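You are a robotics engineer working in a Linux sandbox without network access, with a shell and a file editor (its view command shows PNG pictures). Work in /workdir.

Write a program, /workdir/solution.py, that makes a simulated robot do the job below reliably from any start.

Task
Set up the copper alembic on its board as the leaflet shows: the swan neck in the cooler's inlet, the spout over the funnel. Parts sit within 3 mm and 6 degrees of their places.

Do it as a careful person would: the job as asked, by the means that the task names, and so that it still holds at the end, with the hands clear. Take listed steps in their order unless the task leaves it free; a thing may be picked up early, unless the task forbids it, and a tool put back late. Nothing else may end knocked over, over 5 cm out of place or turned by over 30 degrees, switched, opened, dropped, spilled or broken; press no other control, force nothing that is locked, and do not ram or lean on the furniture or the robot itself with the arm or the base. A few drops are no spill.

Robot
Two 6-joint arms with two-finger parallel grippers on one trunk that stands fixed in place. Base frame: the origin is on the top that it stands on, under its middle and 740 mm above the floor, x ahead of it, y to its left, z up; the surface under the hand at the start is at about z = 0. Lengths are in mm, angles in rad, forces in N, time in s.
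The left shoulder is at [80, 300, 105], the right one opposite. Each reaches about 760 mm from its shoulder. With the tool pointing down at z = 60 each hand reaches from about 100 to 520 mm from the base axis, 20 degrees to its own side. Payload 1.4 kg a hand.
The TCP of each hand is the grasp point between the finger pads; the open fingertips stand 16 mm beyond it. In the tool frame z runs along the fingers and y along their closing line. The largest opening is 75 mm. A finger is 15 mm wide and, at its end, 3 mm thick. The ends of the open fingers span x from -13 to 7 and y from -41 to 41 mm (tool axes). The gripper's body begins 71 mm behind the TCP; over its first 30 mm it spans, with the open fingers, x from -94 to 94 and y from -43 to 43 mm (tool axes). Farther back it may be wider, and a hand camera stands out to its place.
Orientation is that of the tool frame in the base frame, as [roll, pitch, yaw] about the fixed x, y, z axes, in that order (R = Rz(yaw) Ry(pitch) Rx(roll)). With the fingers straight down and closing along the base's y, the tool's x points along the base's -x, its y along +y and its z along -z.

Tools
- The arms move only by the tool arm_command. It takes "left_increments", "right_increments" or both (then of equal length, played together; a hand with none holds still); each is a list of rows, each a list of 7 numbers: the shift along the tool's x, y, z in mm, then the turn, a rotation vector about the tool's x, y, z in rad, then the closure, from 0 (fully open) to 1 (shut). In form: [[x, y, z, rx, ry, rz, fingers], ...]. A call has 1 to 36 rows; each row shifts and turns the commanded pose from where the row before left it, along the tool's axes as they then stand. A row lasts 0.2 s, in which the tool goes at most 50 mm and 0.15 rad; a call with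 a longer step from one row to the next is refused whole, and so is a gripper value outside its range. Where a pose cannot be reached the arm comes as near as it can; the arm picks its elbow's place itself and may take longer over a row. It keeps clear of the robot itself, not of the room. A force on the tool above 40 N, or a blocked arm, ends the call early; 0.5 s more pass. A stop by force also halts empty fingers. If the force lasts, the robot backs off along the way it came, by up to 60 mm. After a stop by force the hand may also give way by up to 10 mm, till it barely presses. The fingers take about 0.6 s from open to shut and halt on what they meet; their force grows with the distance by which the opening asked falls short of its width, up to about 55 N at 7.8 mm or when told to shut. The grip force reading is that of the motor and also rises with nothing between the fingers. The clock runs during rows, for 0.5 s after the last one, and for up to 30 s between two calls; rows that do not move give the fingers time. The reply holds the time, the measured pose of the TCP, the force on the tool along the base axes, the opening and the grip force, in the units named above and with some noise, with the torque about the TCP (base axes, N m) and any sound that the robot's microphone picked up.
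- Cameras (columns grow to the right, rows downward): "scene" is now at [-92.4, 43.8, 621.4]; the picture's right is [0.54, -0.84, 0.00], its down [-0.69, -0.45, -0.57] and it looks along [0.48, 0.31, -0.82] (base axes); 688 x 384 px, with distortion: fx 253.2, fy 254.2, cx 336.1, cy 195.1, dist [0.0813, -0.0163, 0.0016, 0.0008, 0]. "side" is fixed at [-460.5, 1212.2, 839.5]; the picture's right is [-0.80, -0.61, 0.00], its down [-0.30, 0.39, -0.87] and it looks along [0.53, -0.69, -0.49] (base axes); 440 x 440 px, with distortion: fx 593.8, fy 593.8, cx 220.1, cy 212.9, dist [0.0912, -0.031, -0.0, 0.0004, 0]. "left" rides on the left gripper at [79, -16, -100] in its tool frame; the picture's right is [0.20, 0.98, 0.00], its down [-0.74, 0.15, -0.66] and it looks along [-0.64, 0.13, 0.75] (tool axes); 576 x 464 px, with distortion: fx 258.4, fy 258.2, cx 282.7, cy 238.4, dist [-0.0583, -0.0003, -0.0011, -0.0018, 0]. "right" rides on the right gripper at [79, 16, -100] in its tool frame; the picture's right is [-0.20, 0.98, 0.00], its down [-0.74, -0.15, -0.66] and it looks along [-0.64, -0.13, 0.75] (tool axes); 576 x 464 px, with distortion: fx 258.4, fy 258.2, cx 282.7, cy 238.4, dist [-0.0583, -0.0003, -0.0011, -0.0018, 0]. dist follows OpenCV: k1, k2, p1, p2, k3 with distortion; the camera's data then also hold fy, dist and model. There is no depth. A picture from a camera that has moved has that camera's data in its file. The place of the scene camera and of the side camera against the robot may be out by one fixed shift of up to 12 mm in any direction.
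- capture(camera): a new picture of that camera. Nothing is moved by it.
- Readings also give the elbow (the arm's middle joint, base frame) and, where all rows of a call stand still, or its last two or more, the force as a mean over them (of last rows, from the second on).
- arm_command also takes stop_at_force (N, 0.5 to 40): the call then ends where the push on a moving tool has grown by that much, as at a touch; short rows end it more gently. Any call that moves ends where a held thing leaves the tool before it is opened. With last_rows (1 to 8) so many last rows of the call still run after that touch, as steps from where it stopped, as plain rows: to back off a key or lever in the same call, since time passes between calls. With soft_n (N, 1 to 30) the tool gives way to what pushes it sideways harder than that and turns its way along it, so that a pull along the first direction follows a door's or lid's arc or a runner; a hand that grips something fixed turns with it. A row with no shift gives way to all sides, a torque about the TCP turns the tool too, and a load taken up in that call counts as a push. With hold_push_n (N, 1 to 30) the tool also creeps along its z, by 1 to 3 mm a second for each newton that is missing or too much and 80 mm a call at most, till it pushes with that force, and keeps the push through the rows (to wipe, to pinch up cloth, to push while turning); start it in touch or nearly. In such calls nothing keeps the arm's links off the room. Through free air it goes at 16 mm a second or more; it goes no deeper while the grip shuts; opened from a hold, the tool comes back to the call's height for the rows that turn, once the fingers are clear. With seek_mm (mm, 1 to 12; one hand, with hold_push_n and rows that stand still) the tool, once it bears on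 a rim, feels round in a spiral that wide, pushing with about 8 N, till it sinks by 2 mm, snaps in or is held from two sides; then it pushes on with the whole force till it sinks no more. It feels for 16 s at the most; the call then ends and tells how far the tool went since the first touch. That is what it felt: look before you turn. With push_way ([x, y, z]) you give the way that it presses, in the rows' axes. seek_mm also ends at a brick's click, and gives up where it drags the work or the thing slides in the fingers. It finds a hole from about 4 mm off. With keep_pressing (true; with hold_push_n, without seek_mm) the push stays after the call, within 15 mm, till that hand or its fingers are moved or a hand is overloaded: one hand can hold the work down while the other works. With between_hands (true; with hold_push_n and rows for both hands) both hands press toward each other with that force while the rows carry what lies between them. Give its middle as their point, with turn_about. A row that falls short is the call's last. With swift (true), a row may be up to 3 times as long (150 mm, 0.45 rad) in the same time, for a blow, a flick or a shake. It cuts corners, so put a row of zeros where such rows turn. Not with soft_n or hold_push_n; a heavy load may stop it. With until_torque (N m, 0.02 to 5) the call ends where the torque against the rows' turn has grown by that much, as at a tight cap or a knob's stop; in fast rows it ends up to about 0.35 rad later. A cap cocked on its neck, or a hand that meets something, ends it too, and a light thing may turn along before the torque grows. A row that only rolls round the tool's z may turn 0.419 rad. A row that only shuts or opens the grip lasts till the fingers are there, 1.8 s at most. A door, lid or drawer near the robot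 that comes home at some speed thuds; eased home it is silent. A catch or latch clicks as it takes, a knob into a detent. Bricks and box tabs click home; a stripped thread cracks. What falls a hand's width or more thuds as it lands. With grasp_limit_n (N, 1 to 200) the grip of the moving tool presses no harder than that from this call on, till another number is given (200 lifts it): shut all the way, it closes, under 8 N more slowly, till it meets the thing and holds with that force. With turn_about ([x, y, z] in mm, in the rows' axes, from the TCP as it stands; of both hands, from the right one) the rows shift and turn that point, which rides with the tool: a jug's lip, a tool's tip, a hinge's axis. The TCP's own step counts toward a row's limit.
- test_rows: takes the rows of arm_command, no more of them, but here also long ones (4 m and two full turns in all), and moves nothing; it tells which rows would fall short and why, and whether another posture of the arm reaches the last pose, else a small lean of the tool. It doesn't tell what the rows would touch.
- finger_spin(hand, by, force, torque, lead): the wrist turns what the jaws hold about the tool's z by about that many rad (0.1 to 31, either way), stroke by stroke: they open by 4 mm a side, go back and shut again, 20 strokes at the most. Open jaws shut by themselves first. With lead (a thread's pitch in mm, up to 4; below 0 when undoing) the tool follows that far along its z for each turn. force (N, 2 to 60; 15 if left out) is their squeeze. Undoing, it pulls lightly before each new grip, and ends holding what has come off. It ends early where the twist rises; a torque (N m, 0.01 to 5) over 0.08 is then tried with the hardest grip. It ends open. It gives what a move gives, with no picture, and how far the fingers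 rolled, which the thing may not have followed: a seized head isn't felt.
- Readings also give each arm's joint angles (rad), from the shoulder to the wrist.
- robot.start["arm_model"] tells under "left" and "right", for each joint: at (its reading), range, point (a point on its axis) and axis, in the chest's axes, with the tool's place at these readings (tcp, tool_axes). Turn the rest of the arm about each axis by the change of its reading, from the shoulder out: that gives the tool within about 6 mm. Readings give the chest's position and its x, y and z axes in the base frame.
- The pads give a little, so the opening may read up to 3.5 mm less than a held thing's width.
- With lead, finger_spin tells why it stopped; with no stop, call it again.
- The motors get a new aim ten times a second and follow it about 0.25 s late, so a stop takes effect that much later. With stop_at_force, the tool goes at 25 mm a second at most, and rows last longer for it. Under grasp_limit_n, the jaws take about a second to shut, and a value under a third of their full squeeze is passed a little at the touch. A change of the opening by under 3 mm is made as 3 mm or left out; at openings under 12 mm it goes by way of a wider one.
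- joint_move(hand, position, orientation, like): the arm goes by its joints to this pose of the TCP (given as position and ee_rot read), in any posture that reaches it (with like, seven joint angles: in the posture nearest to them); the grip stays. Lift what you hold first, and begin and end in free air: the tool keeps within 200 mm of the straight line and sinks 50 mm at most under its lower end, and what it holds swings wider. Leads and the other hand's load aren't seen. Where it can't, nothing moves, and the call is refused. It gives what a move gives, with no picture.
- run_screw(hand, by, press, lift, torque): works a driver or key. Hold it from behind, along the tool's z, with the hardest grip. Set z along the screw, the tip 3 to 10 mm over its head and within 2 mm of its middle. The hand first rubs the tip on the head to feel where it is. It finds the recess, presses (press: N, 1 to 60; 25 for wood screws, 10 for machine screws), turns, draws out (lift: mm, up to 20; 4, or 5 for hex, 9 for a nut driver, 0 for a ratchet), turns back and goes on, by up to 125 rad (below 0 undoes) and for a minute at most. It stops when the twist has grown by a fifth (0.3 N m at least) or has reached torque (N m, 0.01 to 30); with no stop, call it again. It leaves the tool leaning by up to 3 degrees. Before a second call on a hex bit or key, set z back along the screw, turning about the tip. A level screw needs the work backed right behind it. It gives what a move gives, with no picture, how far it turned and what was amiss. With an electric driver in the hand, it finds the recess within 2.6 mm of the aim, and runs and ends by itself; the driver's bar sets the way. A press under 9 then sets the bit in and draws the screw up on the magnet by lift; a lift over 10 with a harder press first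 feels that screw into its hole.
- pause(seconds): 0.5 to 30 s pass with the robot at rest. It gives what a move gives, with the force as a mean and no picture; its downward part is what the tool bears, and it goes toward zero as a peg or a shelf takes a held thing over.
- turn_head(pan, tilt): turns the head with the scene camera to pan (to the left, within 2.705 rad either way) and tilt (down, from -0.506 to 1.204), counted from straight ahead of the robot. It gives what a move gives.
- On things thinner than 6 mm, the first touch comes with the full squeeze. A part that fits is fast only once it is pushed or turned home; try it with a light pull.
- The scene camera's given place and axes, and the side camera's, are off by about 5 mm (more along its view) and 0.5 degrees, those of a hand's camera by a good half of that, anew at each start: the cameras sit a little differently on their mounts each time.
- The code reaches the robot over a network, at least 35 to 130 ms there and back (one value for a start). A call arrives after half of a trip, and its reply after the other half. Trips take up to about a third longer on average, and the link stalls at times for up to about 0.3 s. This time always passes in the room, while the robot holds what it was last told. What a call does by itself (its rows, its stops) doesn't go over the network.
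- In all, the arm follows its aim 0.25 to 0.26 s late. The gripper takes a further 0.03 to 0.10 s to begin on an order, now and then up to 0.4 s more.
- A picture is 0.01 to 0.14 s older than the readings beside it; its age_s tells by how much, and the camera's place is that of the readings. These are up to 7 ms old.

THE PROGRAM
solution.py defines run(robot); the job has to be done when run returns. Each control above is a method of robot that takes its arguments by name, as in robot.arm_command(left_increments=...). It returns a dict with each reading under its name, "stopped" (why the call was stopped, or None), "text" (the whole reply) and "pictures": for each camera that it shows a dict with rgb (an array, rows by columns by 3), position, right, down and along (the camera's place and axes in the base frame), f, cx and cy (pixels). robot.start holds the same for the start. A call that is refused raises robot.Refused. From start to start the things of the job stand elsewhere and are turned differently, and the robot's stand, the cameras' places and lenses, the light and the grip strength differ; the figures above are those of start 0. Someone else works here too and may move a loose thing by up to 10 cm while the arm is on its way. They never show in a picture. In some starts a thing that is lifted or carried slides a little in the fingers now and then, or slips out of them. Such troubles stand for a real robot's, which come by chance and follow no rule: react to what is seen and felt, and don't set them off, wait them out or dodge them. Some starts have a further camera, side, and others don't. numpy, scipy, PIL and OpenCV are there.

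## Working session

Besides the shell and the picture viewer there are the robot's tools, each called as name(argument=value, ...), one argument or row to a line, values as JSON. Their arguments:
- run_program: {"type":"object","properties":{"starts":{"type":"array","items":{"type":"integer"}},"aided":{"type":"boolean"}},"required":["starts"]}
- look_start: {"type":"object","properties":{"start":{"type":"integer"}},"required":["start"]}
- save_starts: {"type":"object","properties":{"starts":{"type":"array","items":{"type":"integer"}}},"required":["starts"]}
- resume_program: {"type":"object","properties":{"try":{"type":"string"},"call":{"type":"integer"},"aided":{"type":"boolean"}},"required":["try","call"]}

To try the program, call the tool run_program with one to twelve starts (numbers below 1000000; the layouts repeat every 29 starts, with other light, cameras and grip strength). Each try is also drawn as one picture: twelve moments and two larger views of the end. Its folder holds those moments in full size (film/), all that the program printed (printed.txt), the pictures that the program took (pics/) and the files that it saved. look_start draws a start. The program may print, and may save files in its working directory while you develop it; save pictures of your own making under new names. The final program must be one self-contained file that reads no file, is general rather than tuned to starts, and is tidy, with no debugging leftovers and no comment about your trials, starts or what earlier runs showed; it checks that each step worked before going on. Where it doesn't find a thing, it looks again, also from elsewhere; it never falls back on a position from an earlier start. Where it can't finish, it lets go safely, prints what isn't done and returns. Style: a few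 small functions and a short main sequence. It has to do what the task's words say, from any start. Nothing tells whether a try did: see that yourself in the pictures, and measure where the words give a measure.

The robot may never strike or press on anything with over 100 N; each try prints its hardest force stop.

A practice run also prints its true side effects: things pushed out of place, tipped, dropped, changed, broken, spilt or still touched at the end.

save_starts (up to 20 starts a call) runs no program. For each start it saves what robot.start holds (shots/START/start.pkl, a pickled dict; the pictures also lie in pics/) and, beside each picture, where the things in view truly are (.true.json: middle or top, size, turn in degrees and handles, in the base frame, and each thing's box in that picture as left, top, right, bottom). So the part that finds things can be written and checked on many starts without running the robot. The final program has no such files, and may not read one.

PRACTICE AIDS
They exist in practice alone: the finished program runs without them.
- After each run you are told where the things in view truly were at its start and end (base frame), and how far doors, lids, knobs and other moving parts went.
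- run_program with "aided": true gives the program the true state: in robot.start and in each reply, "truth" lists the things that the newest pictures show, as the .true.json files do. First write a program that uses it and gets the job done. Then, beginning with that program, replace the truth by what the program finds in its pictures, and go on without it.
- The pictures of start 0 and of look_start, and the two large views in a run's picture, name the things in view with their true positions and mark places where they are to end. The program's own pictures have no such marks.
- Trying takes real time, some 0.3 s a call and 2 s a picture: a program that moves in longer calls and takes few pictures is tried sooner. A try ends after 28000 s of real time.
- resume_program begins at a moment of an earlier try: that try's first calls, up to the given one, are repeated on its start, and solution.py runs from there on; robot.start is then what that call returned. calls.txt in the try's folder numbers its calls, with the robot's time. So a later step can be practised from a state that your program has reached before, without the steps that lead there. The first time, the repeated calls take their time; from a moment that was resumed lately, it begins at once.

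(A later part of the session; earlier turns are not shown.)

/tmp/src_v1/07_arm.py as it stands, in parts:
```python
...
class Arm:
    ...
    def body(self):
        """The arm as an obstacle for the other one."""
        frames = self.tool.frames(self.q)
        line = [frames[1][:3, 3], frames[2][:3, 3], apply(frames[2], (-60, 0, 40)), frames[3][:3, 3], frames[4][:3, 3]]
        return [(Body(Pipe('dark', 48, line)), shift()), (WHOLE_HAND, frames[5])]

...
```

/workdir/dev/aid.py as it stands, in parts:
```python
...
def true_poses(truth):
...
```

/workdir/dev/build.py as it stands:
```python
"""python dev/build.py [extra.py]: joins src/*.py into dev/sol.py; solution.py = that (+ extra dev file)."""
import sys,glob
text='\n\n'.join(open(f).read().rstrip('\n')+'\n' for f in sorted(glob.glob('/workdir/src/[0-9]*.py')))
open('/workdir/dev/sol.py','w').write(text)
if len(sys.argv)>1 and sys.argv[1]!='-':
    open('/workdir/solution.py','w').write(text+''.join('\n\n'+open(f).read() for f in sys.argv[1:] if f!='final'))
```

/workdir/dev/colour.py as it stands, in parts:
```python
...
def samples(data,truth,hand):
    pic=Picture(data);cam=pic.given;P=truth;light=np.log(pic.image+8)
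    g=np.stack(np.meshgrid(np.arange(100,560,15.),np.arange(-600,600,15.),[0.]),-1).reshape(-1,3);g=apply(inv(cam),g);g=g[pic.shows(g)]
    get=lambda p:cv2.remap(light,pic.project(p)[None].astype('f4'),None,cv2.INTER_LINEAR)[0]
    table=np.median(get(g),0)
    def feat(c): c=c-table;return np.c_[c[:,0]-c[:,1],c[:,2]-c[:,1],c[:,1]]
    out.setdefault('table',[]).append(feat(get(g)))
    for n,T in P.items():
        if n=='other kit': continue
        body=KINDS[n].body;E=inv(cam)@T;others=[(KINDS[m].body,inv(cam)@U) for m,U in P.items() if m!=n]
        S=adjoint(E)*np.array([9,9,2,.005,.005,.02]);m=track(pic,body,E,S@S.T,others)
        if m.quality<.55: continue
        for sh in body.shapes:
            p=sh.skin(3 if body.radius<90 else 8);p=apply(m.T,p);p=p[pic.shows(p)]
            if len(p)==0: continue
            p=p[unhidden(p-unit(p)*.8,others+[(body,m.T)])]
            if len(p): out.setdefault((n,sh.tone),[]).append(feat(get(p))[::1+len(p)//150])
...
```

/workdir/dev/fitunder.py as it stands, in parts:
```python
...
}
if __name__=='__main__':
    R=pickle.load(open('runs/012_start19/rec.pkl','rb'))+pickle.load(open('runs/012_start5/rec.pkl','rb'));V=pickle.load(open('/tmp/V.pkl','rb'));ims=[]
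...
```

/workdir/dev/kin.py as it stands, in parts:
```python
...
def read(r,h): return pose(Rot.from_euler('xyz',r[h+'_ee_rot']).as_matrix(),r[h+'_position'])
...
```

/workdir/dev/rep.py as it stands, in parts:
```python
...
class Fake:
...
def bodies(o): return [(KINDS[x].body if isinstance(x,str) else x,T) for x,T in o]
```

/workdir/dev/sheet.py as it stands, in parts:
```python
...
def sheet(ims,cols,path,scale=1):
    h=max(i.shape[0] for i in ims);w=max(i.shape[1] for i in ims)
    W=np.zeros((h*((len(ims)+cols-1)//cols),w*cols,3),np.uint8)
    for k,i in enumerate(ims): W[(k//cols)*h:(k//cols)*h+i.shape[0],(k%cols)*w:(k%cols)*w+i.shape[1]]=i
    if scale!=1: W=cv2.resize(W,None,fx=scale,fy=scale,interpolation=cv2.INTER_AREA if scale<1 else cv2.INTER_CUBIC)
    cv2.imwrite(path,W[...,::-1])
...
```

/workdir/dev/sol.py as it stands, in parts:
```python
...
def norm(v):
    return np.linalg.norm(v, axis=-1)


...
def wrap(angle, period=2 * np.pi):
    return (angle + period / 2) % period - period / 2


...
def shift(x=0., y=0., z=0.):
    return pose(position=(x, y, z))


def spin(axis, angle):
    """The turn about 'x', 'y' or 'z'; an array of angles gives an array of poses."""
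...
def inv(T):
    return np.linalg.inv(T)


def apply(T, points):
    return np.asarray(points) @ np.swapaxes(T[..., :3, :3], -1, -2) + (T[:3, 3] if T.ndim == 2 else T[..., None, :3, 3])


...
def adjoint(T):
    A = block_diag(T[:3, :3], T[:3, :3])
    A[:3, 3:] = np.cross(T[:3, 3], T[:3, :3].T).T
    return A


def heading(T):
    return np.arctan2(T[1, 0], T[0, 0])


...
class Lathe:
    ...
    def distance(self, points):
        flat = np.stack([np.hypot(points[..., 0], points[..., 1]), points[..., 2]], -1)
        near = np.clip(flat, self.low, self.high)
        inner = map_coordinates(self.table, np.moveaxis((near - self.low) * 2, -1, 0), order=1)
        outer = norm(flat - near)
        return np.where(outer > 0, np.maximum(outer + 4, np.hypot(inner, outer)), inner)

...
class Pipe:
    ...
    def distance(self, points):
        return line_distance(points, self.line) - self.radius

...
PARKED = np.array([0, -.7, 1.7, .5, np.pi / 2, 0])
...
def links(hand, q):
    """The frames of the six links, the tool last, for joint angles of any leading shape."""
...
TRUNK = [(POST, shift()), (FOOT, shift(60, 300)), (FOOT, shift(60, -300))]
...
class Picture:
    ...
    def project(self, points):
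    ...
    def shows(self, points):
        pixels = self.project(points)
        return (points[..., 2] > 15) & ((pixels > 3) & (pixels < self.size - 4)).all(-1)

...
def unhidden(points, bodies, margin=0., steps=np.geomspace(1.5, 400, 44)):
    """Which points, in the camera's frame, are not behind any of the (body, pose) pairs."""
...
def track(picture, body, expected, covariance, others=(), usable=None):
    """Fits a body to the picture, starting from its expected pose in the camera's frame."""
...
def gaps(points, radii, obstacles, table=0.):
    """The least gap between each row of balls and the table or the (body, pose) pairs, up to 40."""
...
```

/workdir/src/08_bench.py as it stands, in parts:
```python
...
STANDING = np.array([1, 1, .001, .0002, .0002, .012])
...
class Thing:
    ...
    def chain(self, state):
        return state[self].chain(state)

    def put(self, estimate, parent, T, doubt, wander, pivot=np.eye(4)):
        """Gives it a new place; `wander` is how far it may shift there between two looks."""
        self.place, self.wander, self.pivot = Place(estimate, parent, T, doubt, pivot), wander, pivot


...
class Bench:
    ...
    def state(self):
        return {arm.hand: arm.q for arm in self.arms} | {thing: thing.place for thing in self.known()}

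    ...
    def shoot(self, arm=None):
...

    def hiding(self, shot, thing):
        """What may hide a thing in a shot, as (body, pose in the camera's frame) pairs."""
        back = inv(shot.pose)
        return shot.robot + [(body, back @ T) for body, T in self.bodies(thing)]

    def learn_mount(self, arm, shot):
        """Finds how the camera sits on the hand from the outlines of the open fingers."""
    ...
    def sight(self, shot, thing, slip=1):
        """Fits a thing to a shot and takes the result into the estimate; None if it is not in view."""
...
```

View /tmp/a.png

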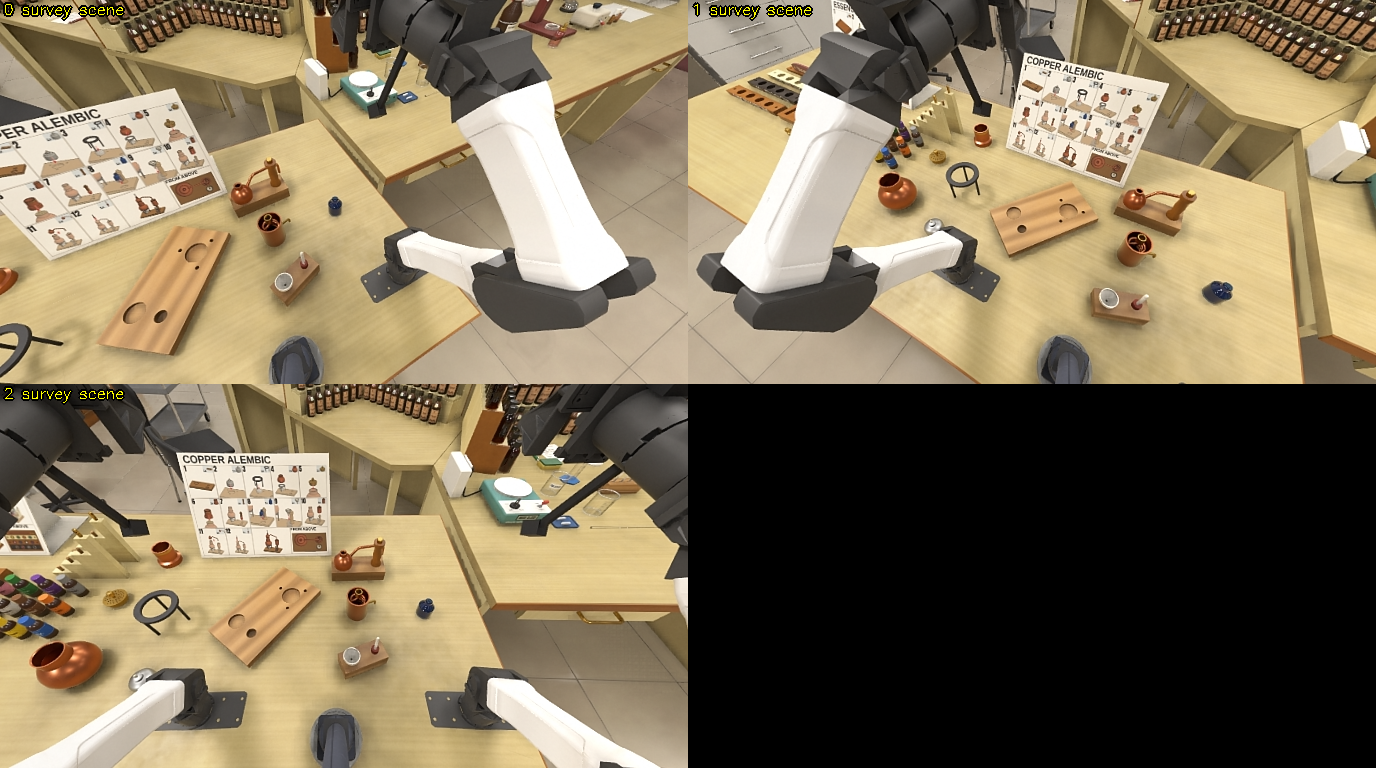

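```bash
cd /workdir; export OMP_NUM_THREADS=1 OPENBLAS_NUM_THREADS=1; python dev/build.py; cat > /tmp/t.py <<'E'
import sys; sys.path.insert(0,'/workdir/dev')
from rep import *
import glob,json
tr=pickle.load(open('truth.pkl','rb'))
print(list(tr))
print(links('left',PARKED)[5][:3,3])
for s in range(29):
    st=pickle.load(open(f'shots/{s}/start.pkl','rb'))
    L=[];K=[]
    for f in glob.glob(f'shots/{s}/**/*.true.json',recursive=True):
        d=json.load(open(f));d=d if isinstance(d,list) else d.get('things',d)
        for t in d:
            if t['name']=='leaflet': L.append((*np.round(t['centre'][:2]),round(t['yaw'])))
            if t['name']=='stepped side': K.append(tuple(np.round(t['centre'][:2])))
    print(s,np.round(st['left_position']),np.round(st['right_position']),np.round(st['head pan, tilt'],2),[tuple(map(int,x)) for x in set(L)],[tuple(map(int,x)) for x in set(K)][:1],'side' in st['pictures'])
for n,d in tr.items():
    c=np.array([t['centre'] for t in d.values()]);print(n,len(c),c.min(0),c.max(0))
E
python /tmp/t.py
```

```text
['still board', 'spirit burner', 'burner tripod', 'copper pot', 'herb sieve', 'herb column', 'cooler pillar', 'receiver bottle', 'small funnel', 'coil cooler', 'swan neck helmet', 'still thermometer', 'leaflet', 'helmet rest', 'glass rest', 'stepped side', 'essence phial']
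[326.48 300.   462.89]
0 [395. 297. 116.] [ 397. -297.  122.] [0.58 0.96] [(605, 228, -88)] [(430, 715)] True
1 [394. 297. 117.] [ 396. -297.  122.] [0.24 1.  ] [(589, 120, -90)] [(430, 615)] True
2 [190. 628. 111.] [ 397. -297.  122.] [0.42 0.98] [] [] True
3 [383. 222. 142.] [ 397. -297.  126.] [-0.29  0.95] [] [(430, 415)] True
4 [387. 221. 126.] [ 396. -296.  122.] [-0.11  0.88] [] [(495, 315)] True
5 [398. 297. 116.] [ 396. -297.  122.] [0.18 0.96] [(614, 90, -91)] [(495, 615)] True
6 [387. 221. 138.] [ 188. -625.  115.] [-0.36  1.04] [] [(495, 315)] True
7 [393. 297. 119.] [ 397. -297.  122.] [0.4  1.05] [(591, 122, -91)] [(430, 615)] True
8 [397. 296. 117.] [ 396. -297.  122.] [-0.35  1.06] [] [] True
9 [397. 297. 124.] [ 397. -297.  122.] [0.27 1.11] [(594, 178, -92)] [(430, 715)] True
10 [387. 221. 128.] [ 188. -628.  122.] [-0.39  1.  ] [] [(495, 315)] True
11 [306. 297. 119.] [ 189. -628.  122.] [-0.36  1.03] [] [] True
12 [396. 297. 117.] [ 397. -297.  122.] [-0.61  1.  ] [] [] True
13 [398. 297. 108.] [ 396. -297.  122.] [0.25 0.97] [(591, 158, -90)] [(430, 715)] True
14 [397. 296. 114.] [ 398. -296.  122.] [0.14 0.86] [] [(495, 565)] True
15 [388. 221. 124.] [ 161. -540.  127.] [-0.69  1.06] [] [(495, 315)] True
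16 [397. 297. 128.] [ 396. -297.  122.] [-0.42  1.01] [] [] True
17 [396. 296. 111.] [ 389. -221.  121.] [0.1 1. ] [] [(430, 465)] True
18 [396. 296. 117.] [ 397. -297.  122.] [0.48 1.12] [(567, 230, -91)] [(430, 715)] True
19 [384. 222. 142.] [ 397. -297.  122.] [-0.11  0.94] [] [(430, 415)] True
20 [397. 296. 121.] [ 398. -297.  122.] [0.14 1.17] [(595, 281, -87)] [(430, 715)] True
21 [398. 296. 117.] [ 396. -297.  122.] [-0.38  1.05] [] [] True
22 [399. 297. 116.] [ 397. -297.  122.] [0.24 1.04] [] [(495, 615)] True
23 [396. 297. 111.] [ 398. -296.  121.] [0.51 0.99] [(559, 254, -91)] [(430, 715)] True
24 [398. 297. 118.] [ 396. -297.  122.] [-0.5   0.96] [] [] True
25 [397. 297. 117.] [ 397. -297.  122.] [-0.76  0.98] [] [] True
26 [397. 297. 108.] [ 388. -221.  122.] [0.24 1.16] [] [(495, 515)] True
27 [397. 296. 125.] [ 397. -297.  126.] [0.56 1.08] [(558, 203, -90)] [(430, 715)] True
28 [395. 297. 118.] [ 397. -297.  123.] [0.36 1.05] [(612, 116, -91)] [(495, 615)] True
still board 29 [ 214. -393.   12.] [391. 234.  12.]
spirit burner 29 [  48. -418.   26.] [587. 607.  26.]
burner tripod 29 [  71. -134.   40.] [399. 489.  40.]
copper pot 29 [ 50. -70.  46.] [330. 624.  46.]
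herb sieve 29 [ 159. -106.   21.] [533. 638.  21.]
herb column 29 [ 196. -184.   31.] [607. 630.  31.]
cooler pillar 29 [ 314. -719.   84.] [467. -99.  84.]
receiver bottle 29 [  55. -560.   30.] [467. 199.  30.]
small funnel 29 [ 108. -612.   42.] [317.  24.  42.]
coil cooler 29 [  27. -717.   50.] [439. 115.  50.]
swan neck helmet 29 [ 166. -676.   30.] [595. 112.  52.]
still thermometer 29 [ 122. -665.   58.] [344. -32.  58.]
leaflet 11 [558.  90. 133.] [614. 281. 133.]
helmet rest 17 [ 369. -413.   20.] [444. -44.  20.]
glass rest 13 [ 137. -351.   20.] [298.  -4.  20.]
stepped side 21 [430. 315.  92.] [495. 715.  92.]
essence phial 14 [307. 235.  38.] [369. 775.  38.]
```

```bash
cd /workdir; export OMP_NUM_THREADS=1 OPENBLAS_NUM_THREADS=1; cat dev/colour.py; cat > src/09_find.py <<'E'
# ---------------------------------------------------------------- finding a thing by its colour and its edges

# Red and blue against green, and brightness, as logarithms relative to the table top: (mean, spread).
TONES = {'table': ((0, 0, -.08), (.03, .05, .3)), 'pale': ((0, 0, -.1), (.03, .06, .3)),
         'wood': ((.14, -.1, -.35), (.06, .1, .35)), 'copper': ((.45, -.2, -.85), (.22, .2, .6)),
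         'brass': ((.12, -.36, -.35), (.05, .14, .3)), 'silver': ((-.07, .2, -.2), (.04, .1, .35)),
         'blue': ((-.2, .55, -1.1), (.12, .3, .5)), 'white': ((-.08, .23, 0), (.03, .06, .2)),
         'paper': ((-.07, .22, .05), (.05, .08, .2)), 'red': ((.4, .05, -.7), (.2, .12, .4)),
         'dark': ((-.06, .18, -.95), (.04, .14, .35)), 'phial': ((.1, .1, -1.1), (.4, .4, .5))}
CELL = 5.
FIELD = np.stack(np.meshgrid(np.arange(-20, 720, CELL), np.arange(-820, 900, CELL), [0.], indexing='ij'), -1)[:, :, 0]
ROUGHLY = np.array([5, 5, .001, .0002, .0002, .07])
LOOSELY = np.array([3, 3, 1, .04, .04, .1])


def hues(picture):
    red, green, blue = np.moveaxis(np.log(picture.image + 8), -1, 0)
    return np.dstack([red - green, blue - green, green])


def likeness(bench, shot, tone):
    """How much more each pixel looks like this tone than like the bare table, from 0 to 1."""
    back, colours = inv(shot.pose), hues(shot.picture)
    table = apply(back, FIELD[20:110:6, 70:280:6].reshape(-1, 3) + (0, 0, 1))
    table = table[shot.picture.shows(table)]
    table = table[unhidden(table, bench.hiding(shot), 3)]
    columns, rows = shot.picture.project(table).astype(int).T
    colours -= np.median(colours[rows, columns] if len(table) > 8 else colours.reshape(-1, 3), axis=0)
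    own, bare = [(1 + norm((colours - mean) / spread) ** 2 / 6) ** -4 for mean, spread in (TONES[tone], TONES['table'])]
    return (own / (own + bare + .02)).astype('f4')


@cache
def probes(body):
    """Points on a body and just off it, with the tone that they should show and their weight, negative if they should not."""
    random = np.random.default_rng(0)
    skin = np.vstack([shape.skin(5) for shape in body.shapes if shape.tone != 'pale'])
    around = random.choice(skin, 1500) + random.normal(size=(1500, 3)) * 12
    around = around[(np.abs(body.distance(around) - 13) < 5) & (around[:, 2] > 0)][:70]
    points = np.r_[random.choice(skin, 70), around]
    tones = [body.shapes[i].tone for i in np.argmin([shape.distance(points) for shape in body.shapes], axis=0)]
    return points, tones, np.r_[np.full(70, 1 / 70), np.full(len(around), -.8 / len(around))]


def by_colour(bench, shots, body, stances):
    """Poses of a body, in one of these stances anywhere over the table, at which the shots show its colours; best first."""
    maps = cache(lambda tone: [likeness(bench, shot, tone) for shot in shots])
    points, tones, weights = probes(body)

    @cache
    def layer(tone, height):
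        total, count = 0, 0
        for shot, alike in zip(shots, maps(tone)):
            cells = apply(inv(shot.pose), FIELD + (0, 0, height))
            shown = shot.picture.shows(cells)
            total, count = total + shown * cv2.remap(alike, shot.picture.project(cells).astype('f4'), None, cv2.INTER_LINEAR), count + shown
        return (total / np.maximum(count, 1)).astype('f4')

    best, which = np.zeros(FIELD.shape[:2], 'f4'), np.zeros(FIELD.shape[:2], int)
    for i, stance in enumerate(stances):
        cells = np.round(apply(stance, points) / (CELL, CELL, 8)).astype(int)
        score = sum(np.roll(layer(tone, 8 * z), (-x, -y), (0, 1)) * float(weight) for (x, y, z), tone, weight in zip(cells, tones, weights))
        best, which = np.maximum(best, score), np.where(score > best, i, which)
    peaks = np.argwhere((best == cv2.dilate(best, np.ones((7, 7)))) & (best > .1))
    return [(best[x, y], shift(*FIELD[x, y]) @ stances[which[x, y]]) for x, y in sorted(peaks, key=lambda peak: -best[tuple(peak)])]


def turns(kind):
    """Turns about the upright that are worth telling apart."""
    count = int(np.clip(kind.body.radius, 36, 72)) // kind.symmetry if kind.symmetry else 1
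    return spin('z', np.arange(count) * 2 * np.pi / count / (kind.symmetry or 1))


def evidence(bench, shot, thing, T, doubt):
    """By how many edge points a shot speaks for a thing standing near T."""
    camera, slope = shot.camera.chain(shot.moment.state)
    slope, swing = adjoint(inv(camera)) @ slope, adjoint(inv(camera) @ T) * doubt
    match = track(shot.picture, thing.body, inv(camera) @ T, 2 * slope @ bench.estimate.covariance @ slope.T + swing @ swing.T,
                  bench.hiding(shot, thing))
    return match.count * (match.quality - .3), match
E
python - <<'E'
import re
s=open('src/08_bench.py').read()
s=s.replace("def hiding(self, shot, thing):\n        \"\"\"What may hide a thing in a shot,","def hiding(self, shot, *left_out):\n        \"\"\"What may hide a thing in a shot,").replace("for body, T in self.bodies(thing)]\n\n    def learn","for body, T in self.bodies(*left_out)]\n\n    def learn")
open('src/08_bench.py','w').write(s)
E
python dev/build.py
cat > dev/ft.py <<'E'
"""offline test of the finder on logged surveys"""
import sys; sys.path.insert(0,'/workdir/dev')
from rep import *
def load(run,tags=('survey',)):
    st,log=pickle.load(open(f'/workdir/runs/{run}/log.pkl','rb'));f=Fake(st);b=Bench(f);shots=[];truth=true_poses(st['truth']);arms={a.hand:a for a in b.arms}
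    for tag,cam,r in log:
        if (tag in tags or (cam=='scene' and len(shots)<3)):
            truth.update(true_poses(r.get('truth')));b.readings=f.now=r;b.moment=None;shots.append(b.shoot(arms.get(cam)))
    return b,shots,truth
def err(kind,A,B):
    d=apply(A,kind.body.middle*(1 if kind.symmetry==1 else 0))-apply(B,kind.body.middle*(1 if kind.symmetry==1 else 0))
    return norm(d),(np.degrees(wrap(heading(A)-heading(B),2*np.pi/kind.symmetry)) if kind.symmetry else 0)
if __name__=='__main__':
  for run in sys.argv[1:]:
    b,shots,truth=load(run);print(run,len(shots))
    for n in ('board','leaflet','other kit','helmet rest','glass rest','pot','tripod','helmet','cooler','column','sieve','bottle','burner'):
        t=b.things[n];t0=time.time()
        if n=='helmet' and truth[n][2,3]>10: b.things[n].put(b.estimate,None,truth[n],ROUGHLY,STANDING);continue
        c=by_colour(b,shots,t.body,turns(t.kind)@t.kind.rest);t1=time.time()
        c=[(s,T) for s,T in c if gaps(apply(T,t.body.skin),np.zeros(1),b.bodies(t)+TRUNK,-np.inf)>-8][:5]
        out=[]
        for s,T in c:
            e=[evidence(b,sh,t,T,ROUGHLY) for sh in shots];n_=sum(m.count for _,m in e)
            out.append('[%3.0f,%4.0f c%.2f e%4.0f q%.2f]'%(*(err(t.kind,T,truth[n]) if n in truth else T[:2,3]),s,sum(x for x,_ in e),sum(m.count*m.quality for _,m in e)/max(n_,1)))
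        print('%-11s'%n,*out,'%.1f %.1f'%(t1-t0,time.time()-t1))
        if n in truth:
            t.put(b.estimate,None,truth[n],ROUGHLY*.2,STANDING)
            for sh in shots: sh.moment.state[t]=t.place;b.sight(sh,t)
E
python dev/ft.py 015_start0 015_start5
```

```text
from rep import *
out={}
def samples(data,truth,hand):
    pic=Picture(data);cam=pic.given;P=truth;light=np.log(pic.image+8)
    g=np.stack(np.meshgrid(np.arange(100,560,15.),np.arange(-600,600,15.),[0.]),-1).reshape(-1,3);g=apply(inv(cam),g);g=g[pic.shows(g)]
    get=lambda p:cv2.remap(light,pic.project(p)[None].astype('f4'),None,cv2.INTER_LINEAR)[0]
    table=np.median(get(g),0)
    def feat(c): c=c-table;return np.c_[c[:,0]-c[:,1],c[:,2]-c[:,1],c[:,1]]
    out.setdefault('table',[]).append(feat(get(g)))
    for n,T in P.items():
        if n=='other kit': continue
        body=KINDS[n].body;E=inv(cam)@T;others=[(KINDS[m].body,inv(cam)@U) for m,U in P.items() if m!=n]
        S=adjoint(E)*np.array([9,9,2,.005,.005,.02]);m=track(pic,body,E,S@S.T,others)
        if m.quality<.55: continue
        for sh in body.shapes:
            p=sh.skin(3 if body.radius<90 else 8);p=apply(m.T,p);p=p[pic.shows(p)]
            if len(p)==0: continue
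            p=p[unhidden(p-unit(p)*.8,others+[(body,m.T)])]
            if len(p): out.setdefault((n,sh.tone),[]).append(feat(get(p))[::1+len(p)//150])
for s in range(29):
    st=pickle.load(open(f'shots/{s}/start.pkl','rb'));tr=pickle.load(open('truth.pkl','rb'));samples(st['pictures']['scene'],true_poses([d[s] for d in tr.values() if s in d]),0)
import glob
for f in glob.glob('runs/01[15]*/log.pkl')+glob.glob('runs/008*/log.pkl'):
    st,log=pickle.load(open(f,'rb'))
    for tag,c,r in log[:3]:
        if c=='scene': samples(r['pictures'][c],true_poses(r['truth']),0)
pickle.dump(out,open('/tmp/col.pkl','wb'))
ims=[]
for k,v in out.items():
    x=np.vstack(v);print(k,len(v),np.median(x,0),(np.percentile(x,84,0)-np.percentile(x,16,0))/2)
    im=np.full((260,400,3),255,'u1')
    for p in x[::1+len(x)//2500]:
        for o,u in (((60,100),(p[0],p[1])),((260,60),(p[0],p[2]))): cv2.circle(im,(int(o[0]+u[0]*90),int(o[1]-u[1]*70)),0,(200,0,0))
    for o in ((60,100),(260,60)): cv2.drawMarker(im,o,(0,0,0),0,30)
    ims.append(lab(im,str(k)))
sheet(ims,4,'/tmp/a.png')
015_start0 3
board       [ 24,  12 c0.45 e 143 q0.61] [ 31,   2 c0.43 e 184 q0.69] [ 67, 142 c0.41 e -43 q0.20] [ 37, 167 c0.41 e  60 q0.43] [ 54, 142 c0.40 e -37 q0.22] 0.8 1.9
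leaflet     [ 56,   8 c0.35 e 151 q0.70] [ 85,  -2 c0.35 e  50 q0.44] [1139,  28 c0.34 e -10 q0.13] [ 71,   8 c0.34 e  80 q0.53] [749, -42 c0.33 e -12 q0.16] 0.9 1.1
other kit   [1273,   5 c0.35 e-131 q0.08] [1313, -30 c0.35 e -91 q0.12] [1397,   5 c0.34 e-103 q0.10] [1307, -10 c0.34 e-114 q0.09] [119, -20 c0.34 e -30 q0.23] 1.4 3.6
helmet rest [384, -42 c0.44 e  22 q0.46] [  9, -12 c0.35 e  59 q0.73] [ 64, -87 c0.34 e   2 q0.32] [229, -77 c0.34 e   8 q0.35] [ 32, -37 c0.33 e  -0 q0.30] 0.4 0.6
glass rest  [335, -60 c0.48 e  17 q0.47] [344,  35 c0.45 e   7 q0.38] [430, -21 c0.40 e   0 q0.00] [  5,   2 c0.39 e  40 q0.61] [439,  69 c0.39 e   8 q0.50] 0.4 0.4
pot         [  0,   0 c0.46 e  49 q0.65] [660,   0 c0.34 e  27 q0.41] [631,   0 c0.29 e  24 q0.45] [618,   0 c0.28 e  25 q0.47] [354,   0 c0.26 e  -6 q0.25] 0.3 0.7
tripod      [  1, -41 c0.48 e 102 q0.74] [572,  44 c0.33 e  13 q0.40] [1133,  34 c0.29 e  13 q0.38] [689,  19 c0.29 e -29 q0.19] [532,  44 c0.29 e  11 q0.38] 0.4 0.6
cooler      [631,-178 c0.49 e   7 q0.35] [ 30, 112 c0.46 e  74 q0.56] [322, 162 c0.41 e  16 q0.46] [319,  67 c0.37 e  12 q0.43] [605, -68 c0.36 e -16 q0.19] 0.9 0.7
column      [  9,   0 c0.41 e  47 q0.64] [618,   0 c0.36 e  14 q0.50] [418,   0 c0.26 e   0 q0.00] [1228,   0 c0.26 e  -5 q0.26] [463,   0 c0.26 e   0 q0.00] 0.3 0.5
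sieve       [  3,   0 c0.57 e  37 q0.68] [173,   0 c0.36 e   0 q0.00] [1057,   0 c0.28 e -15 q0.20] [1343,   0 c0.27 e  12 q0.42] [1057,   0 c0.27 e  -5 q0.26] 0.2 0.5
bottle      [  3,   0 c0.57 e  56 q0.72] [518,   0 c0.45 e  -7 q0.22] [233,   0 c0.43 e  -8 q0.22] [196,   0 c0.43 e   0 q0.00] [587,   0 c0.41 e   0 q0.00] 0.3 0.4
burner      [  4,   0 c0.43 e  17 q0.68] [573,   0 c0.40 e   7 q0.39] [656,   0 c0.40 e  -1 q0.29] [210,   0 c0.37 e   5 q0.35] [516,   0 c0.37 e   8 q0.48] 0.2 0.5
015_start5 3
board       [ 16,-170 c0.43 e  36 q0.37] [ 31,   0 c0.42 e 223 q0.73] [ 30,-180 c0.42 e  80 q0.46] [ 54, -35 c0.40 e -43 q0.21] [ 44, -35 c0.40 e -41 q0.22] 0.5 1.3
leaflet     [894,  41 c0.39 e  -7 q0.24] [1026,  41 c0.37 e -10 q0.16] [840, -49 c0.35 e  -8 q0.23] [137,-179 c0.34 e  43 q0.42] [ 39,-174 c0.32 e  -9 q0.27] 0.8 0.7
other kit   [1297,   0 c0.37 e -91 q0.13] [1308, -30 c0.37 e -71 q0.13] [113, -80 c0.36 e -25 q0.25] [1268,   5 c0.36 e-112 q0.11] [1343,   5 c0.36 e -83 q0.14] 0.9 3.3
helmet rest [363, -70 c0.48 e  11 q0.38] [  8,  -5 c0.44 e  61 q0.70] [342,  45 c0.42 e -11 q0.20] [ 31,  15 c0.40 e  -4 q0.28] [280,  45 c0.38 e -11 q0.25] 0.4 0.7
glass rest  [340, 205 c0.48 e  -3 q0.26] [370, 180 c0.48 e  -2 q0.28] [585, -75 c0.41 e   5 q0.43] [140,-125 c0.39 e  49 q0.62] [560, -45 c0.39 e   0 q0.00] 0.3 0.5
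pot         [  5,   0 c0.45 e  62 q0.66] [510,   0 c0.33 e  23 q0.36] [700,   0 c0.30 e  17 q0.40] [317,   0 c0.28 e  -2 q0.29] [630,   0 c0.24 e -10 q0.27] 0.3 0.9
tripod      [  4,  32 c0.48 e 149 q0.75] [586,  17 c0.34 e   1 q0.30] [684, -48 c0.31 e   1 q0.30] [665,  12 c0.31 e  -1 q0.29] [603,  12 c0.30 e   3 q0.32] 0.4 0.6
helmet      [216, 164 c0.56 e -10 q0.26] [839,-136 c0.53 e  10 q0.37] [811,-161 c0.50 e   2 q0.31] [489,-171 c0.44 e   0 q0.30] [375,-131 c0.42 e  28 q0.40] 0.6 0.9
cooler      [ 17, -38 c0.50 e  85 q0.54] [534,  17 c0.49 e  -2 q0.29] [ 82, -23 c0.42 e  12 q0.33] [155, 112 c0.39 e -11 q0.27] [419,  -8 c0.39 e  13 q0.41] 0.8 0.9
column      [666,   0 c0.42 e  -9 q0.27] [  5,   0 c0.40 e  56 q0.63] [543,   0 c0.37 e  10 q0.38] [583,   0 c0.32 e -18 q0.25] [357,   0 c0.28 e  -0 q0.30] 0.2 0.7
sieve       [  2,   0 c0.64 e  38 q0.64] [627,   0 c0.35 e   9 q0.35] [507,   0 c0.33 e  27 q0.52] [580,   0 c0.31 e   5 q0.33] [1191,   0 c0.31 e   8 q0.40] 0.2 0.5
bottle      [  5,   0 c0.56 e  54 q0.68] [600,   0 c0.44 e  -7 q0.23] [256,   0 c0.44 e   0 q0.00] [315,   0 c0.43 e -10 q0.21] [460,   0 c0.41 e  16 q0.40] 0.3 0.5
burner      [ 10,   0 c0.48 e  27 q0.46] [451,   0 c0.43 e   0 q0.00] [440,   0 c0.42 e   3 q0.33] [348,   0 c0.40 e   1 q0.31] [499,   0 c0.40 e   0 q0.00] 0.2 0.5
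```

```bash
cd /workdir; export OMP_NUM_THREADS=1 OPENBLAS_NUM_THREADS=1; cat > /tmp/t.py <<'E'
import sys; sys.path.insert(0,'/workdir/dev')
from ft import *
b,shots,truth=load(sys.argv[1]);sh=shots[int(sys.argv[2])]
ims=[sh.picture.rgb]+[lab(np.dstack([(likeness(b,sh,t)*255).astype('u1')]*3),t) for t in ('table','wood','copper','paper','dark','silver','phial')]
sheet(ims,2,'/tmp/a.png',1)
E
python /tmp/t.py 015_start5 2
```

```text
(no output)
```

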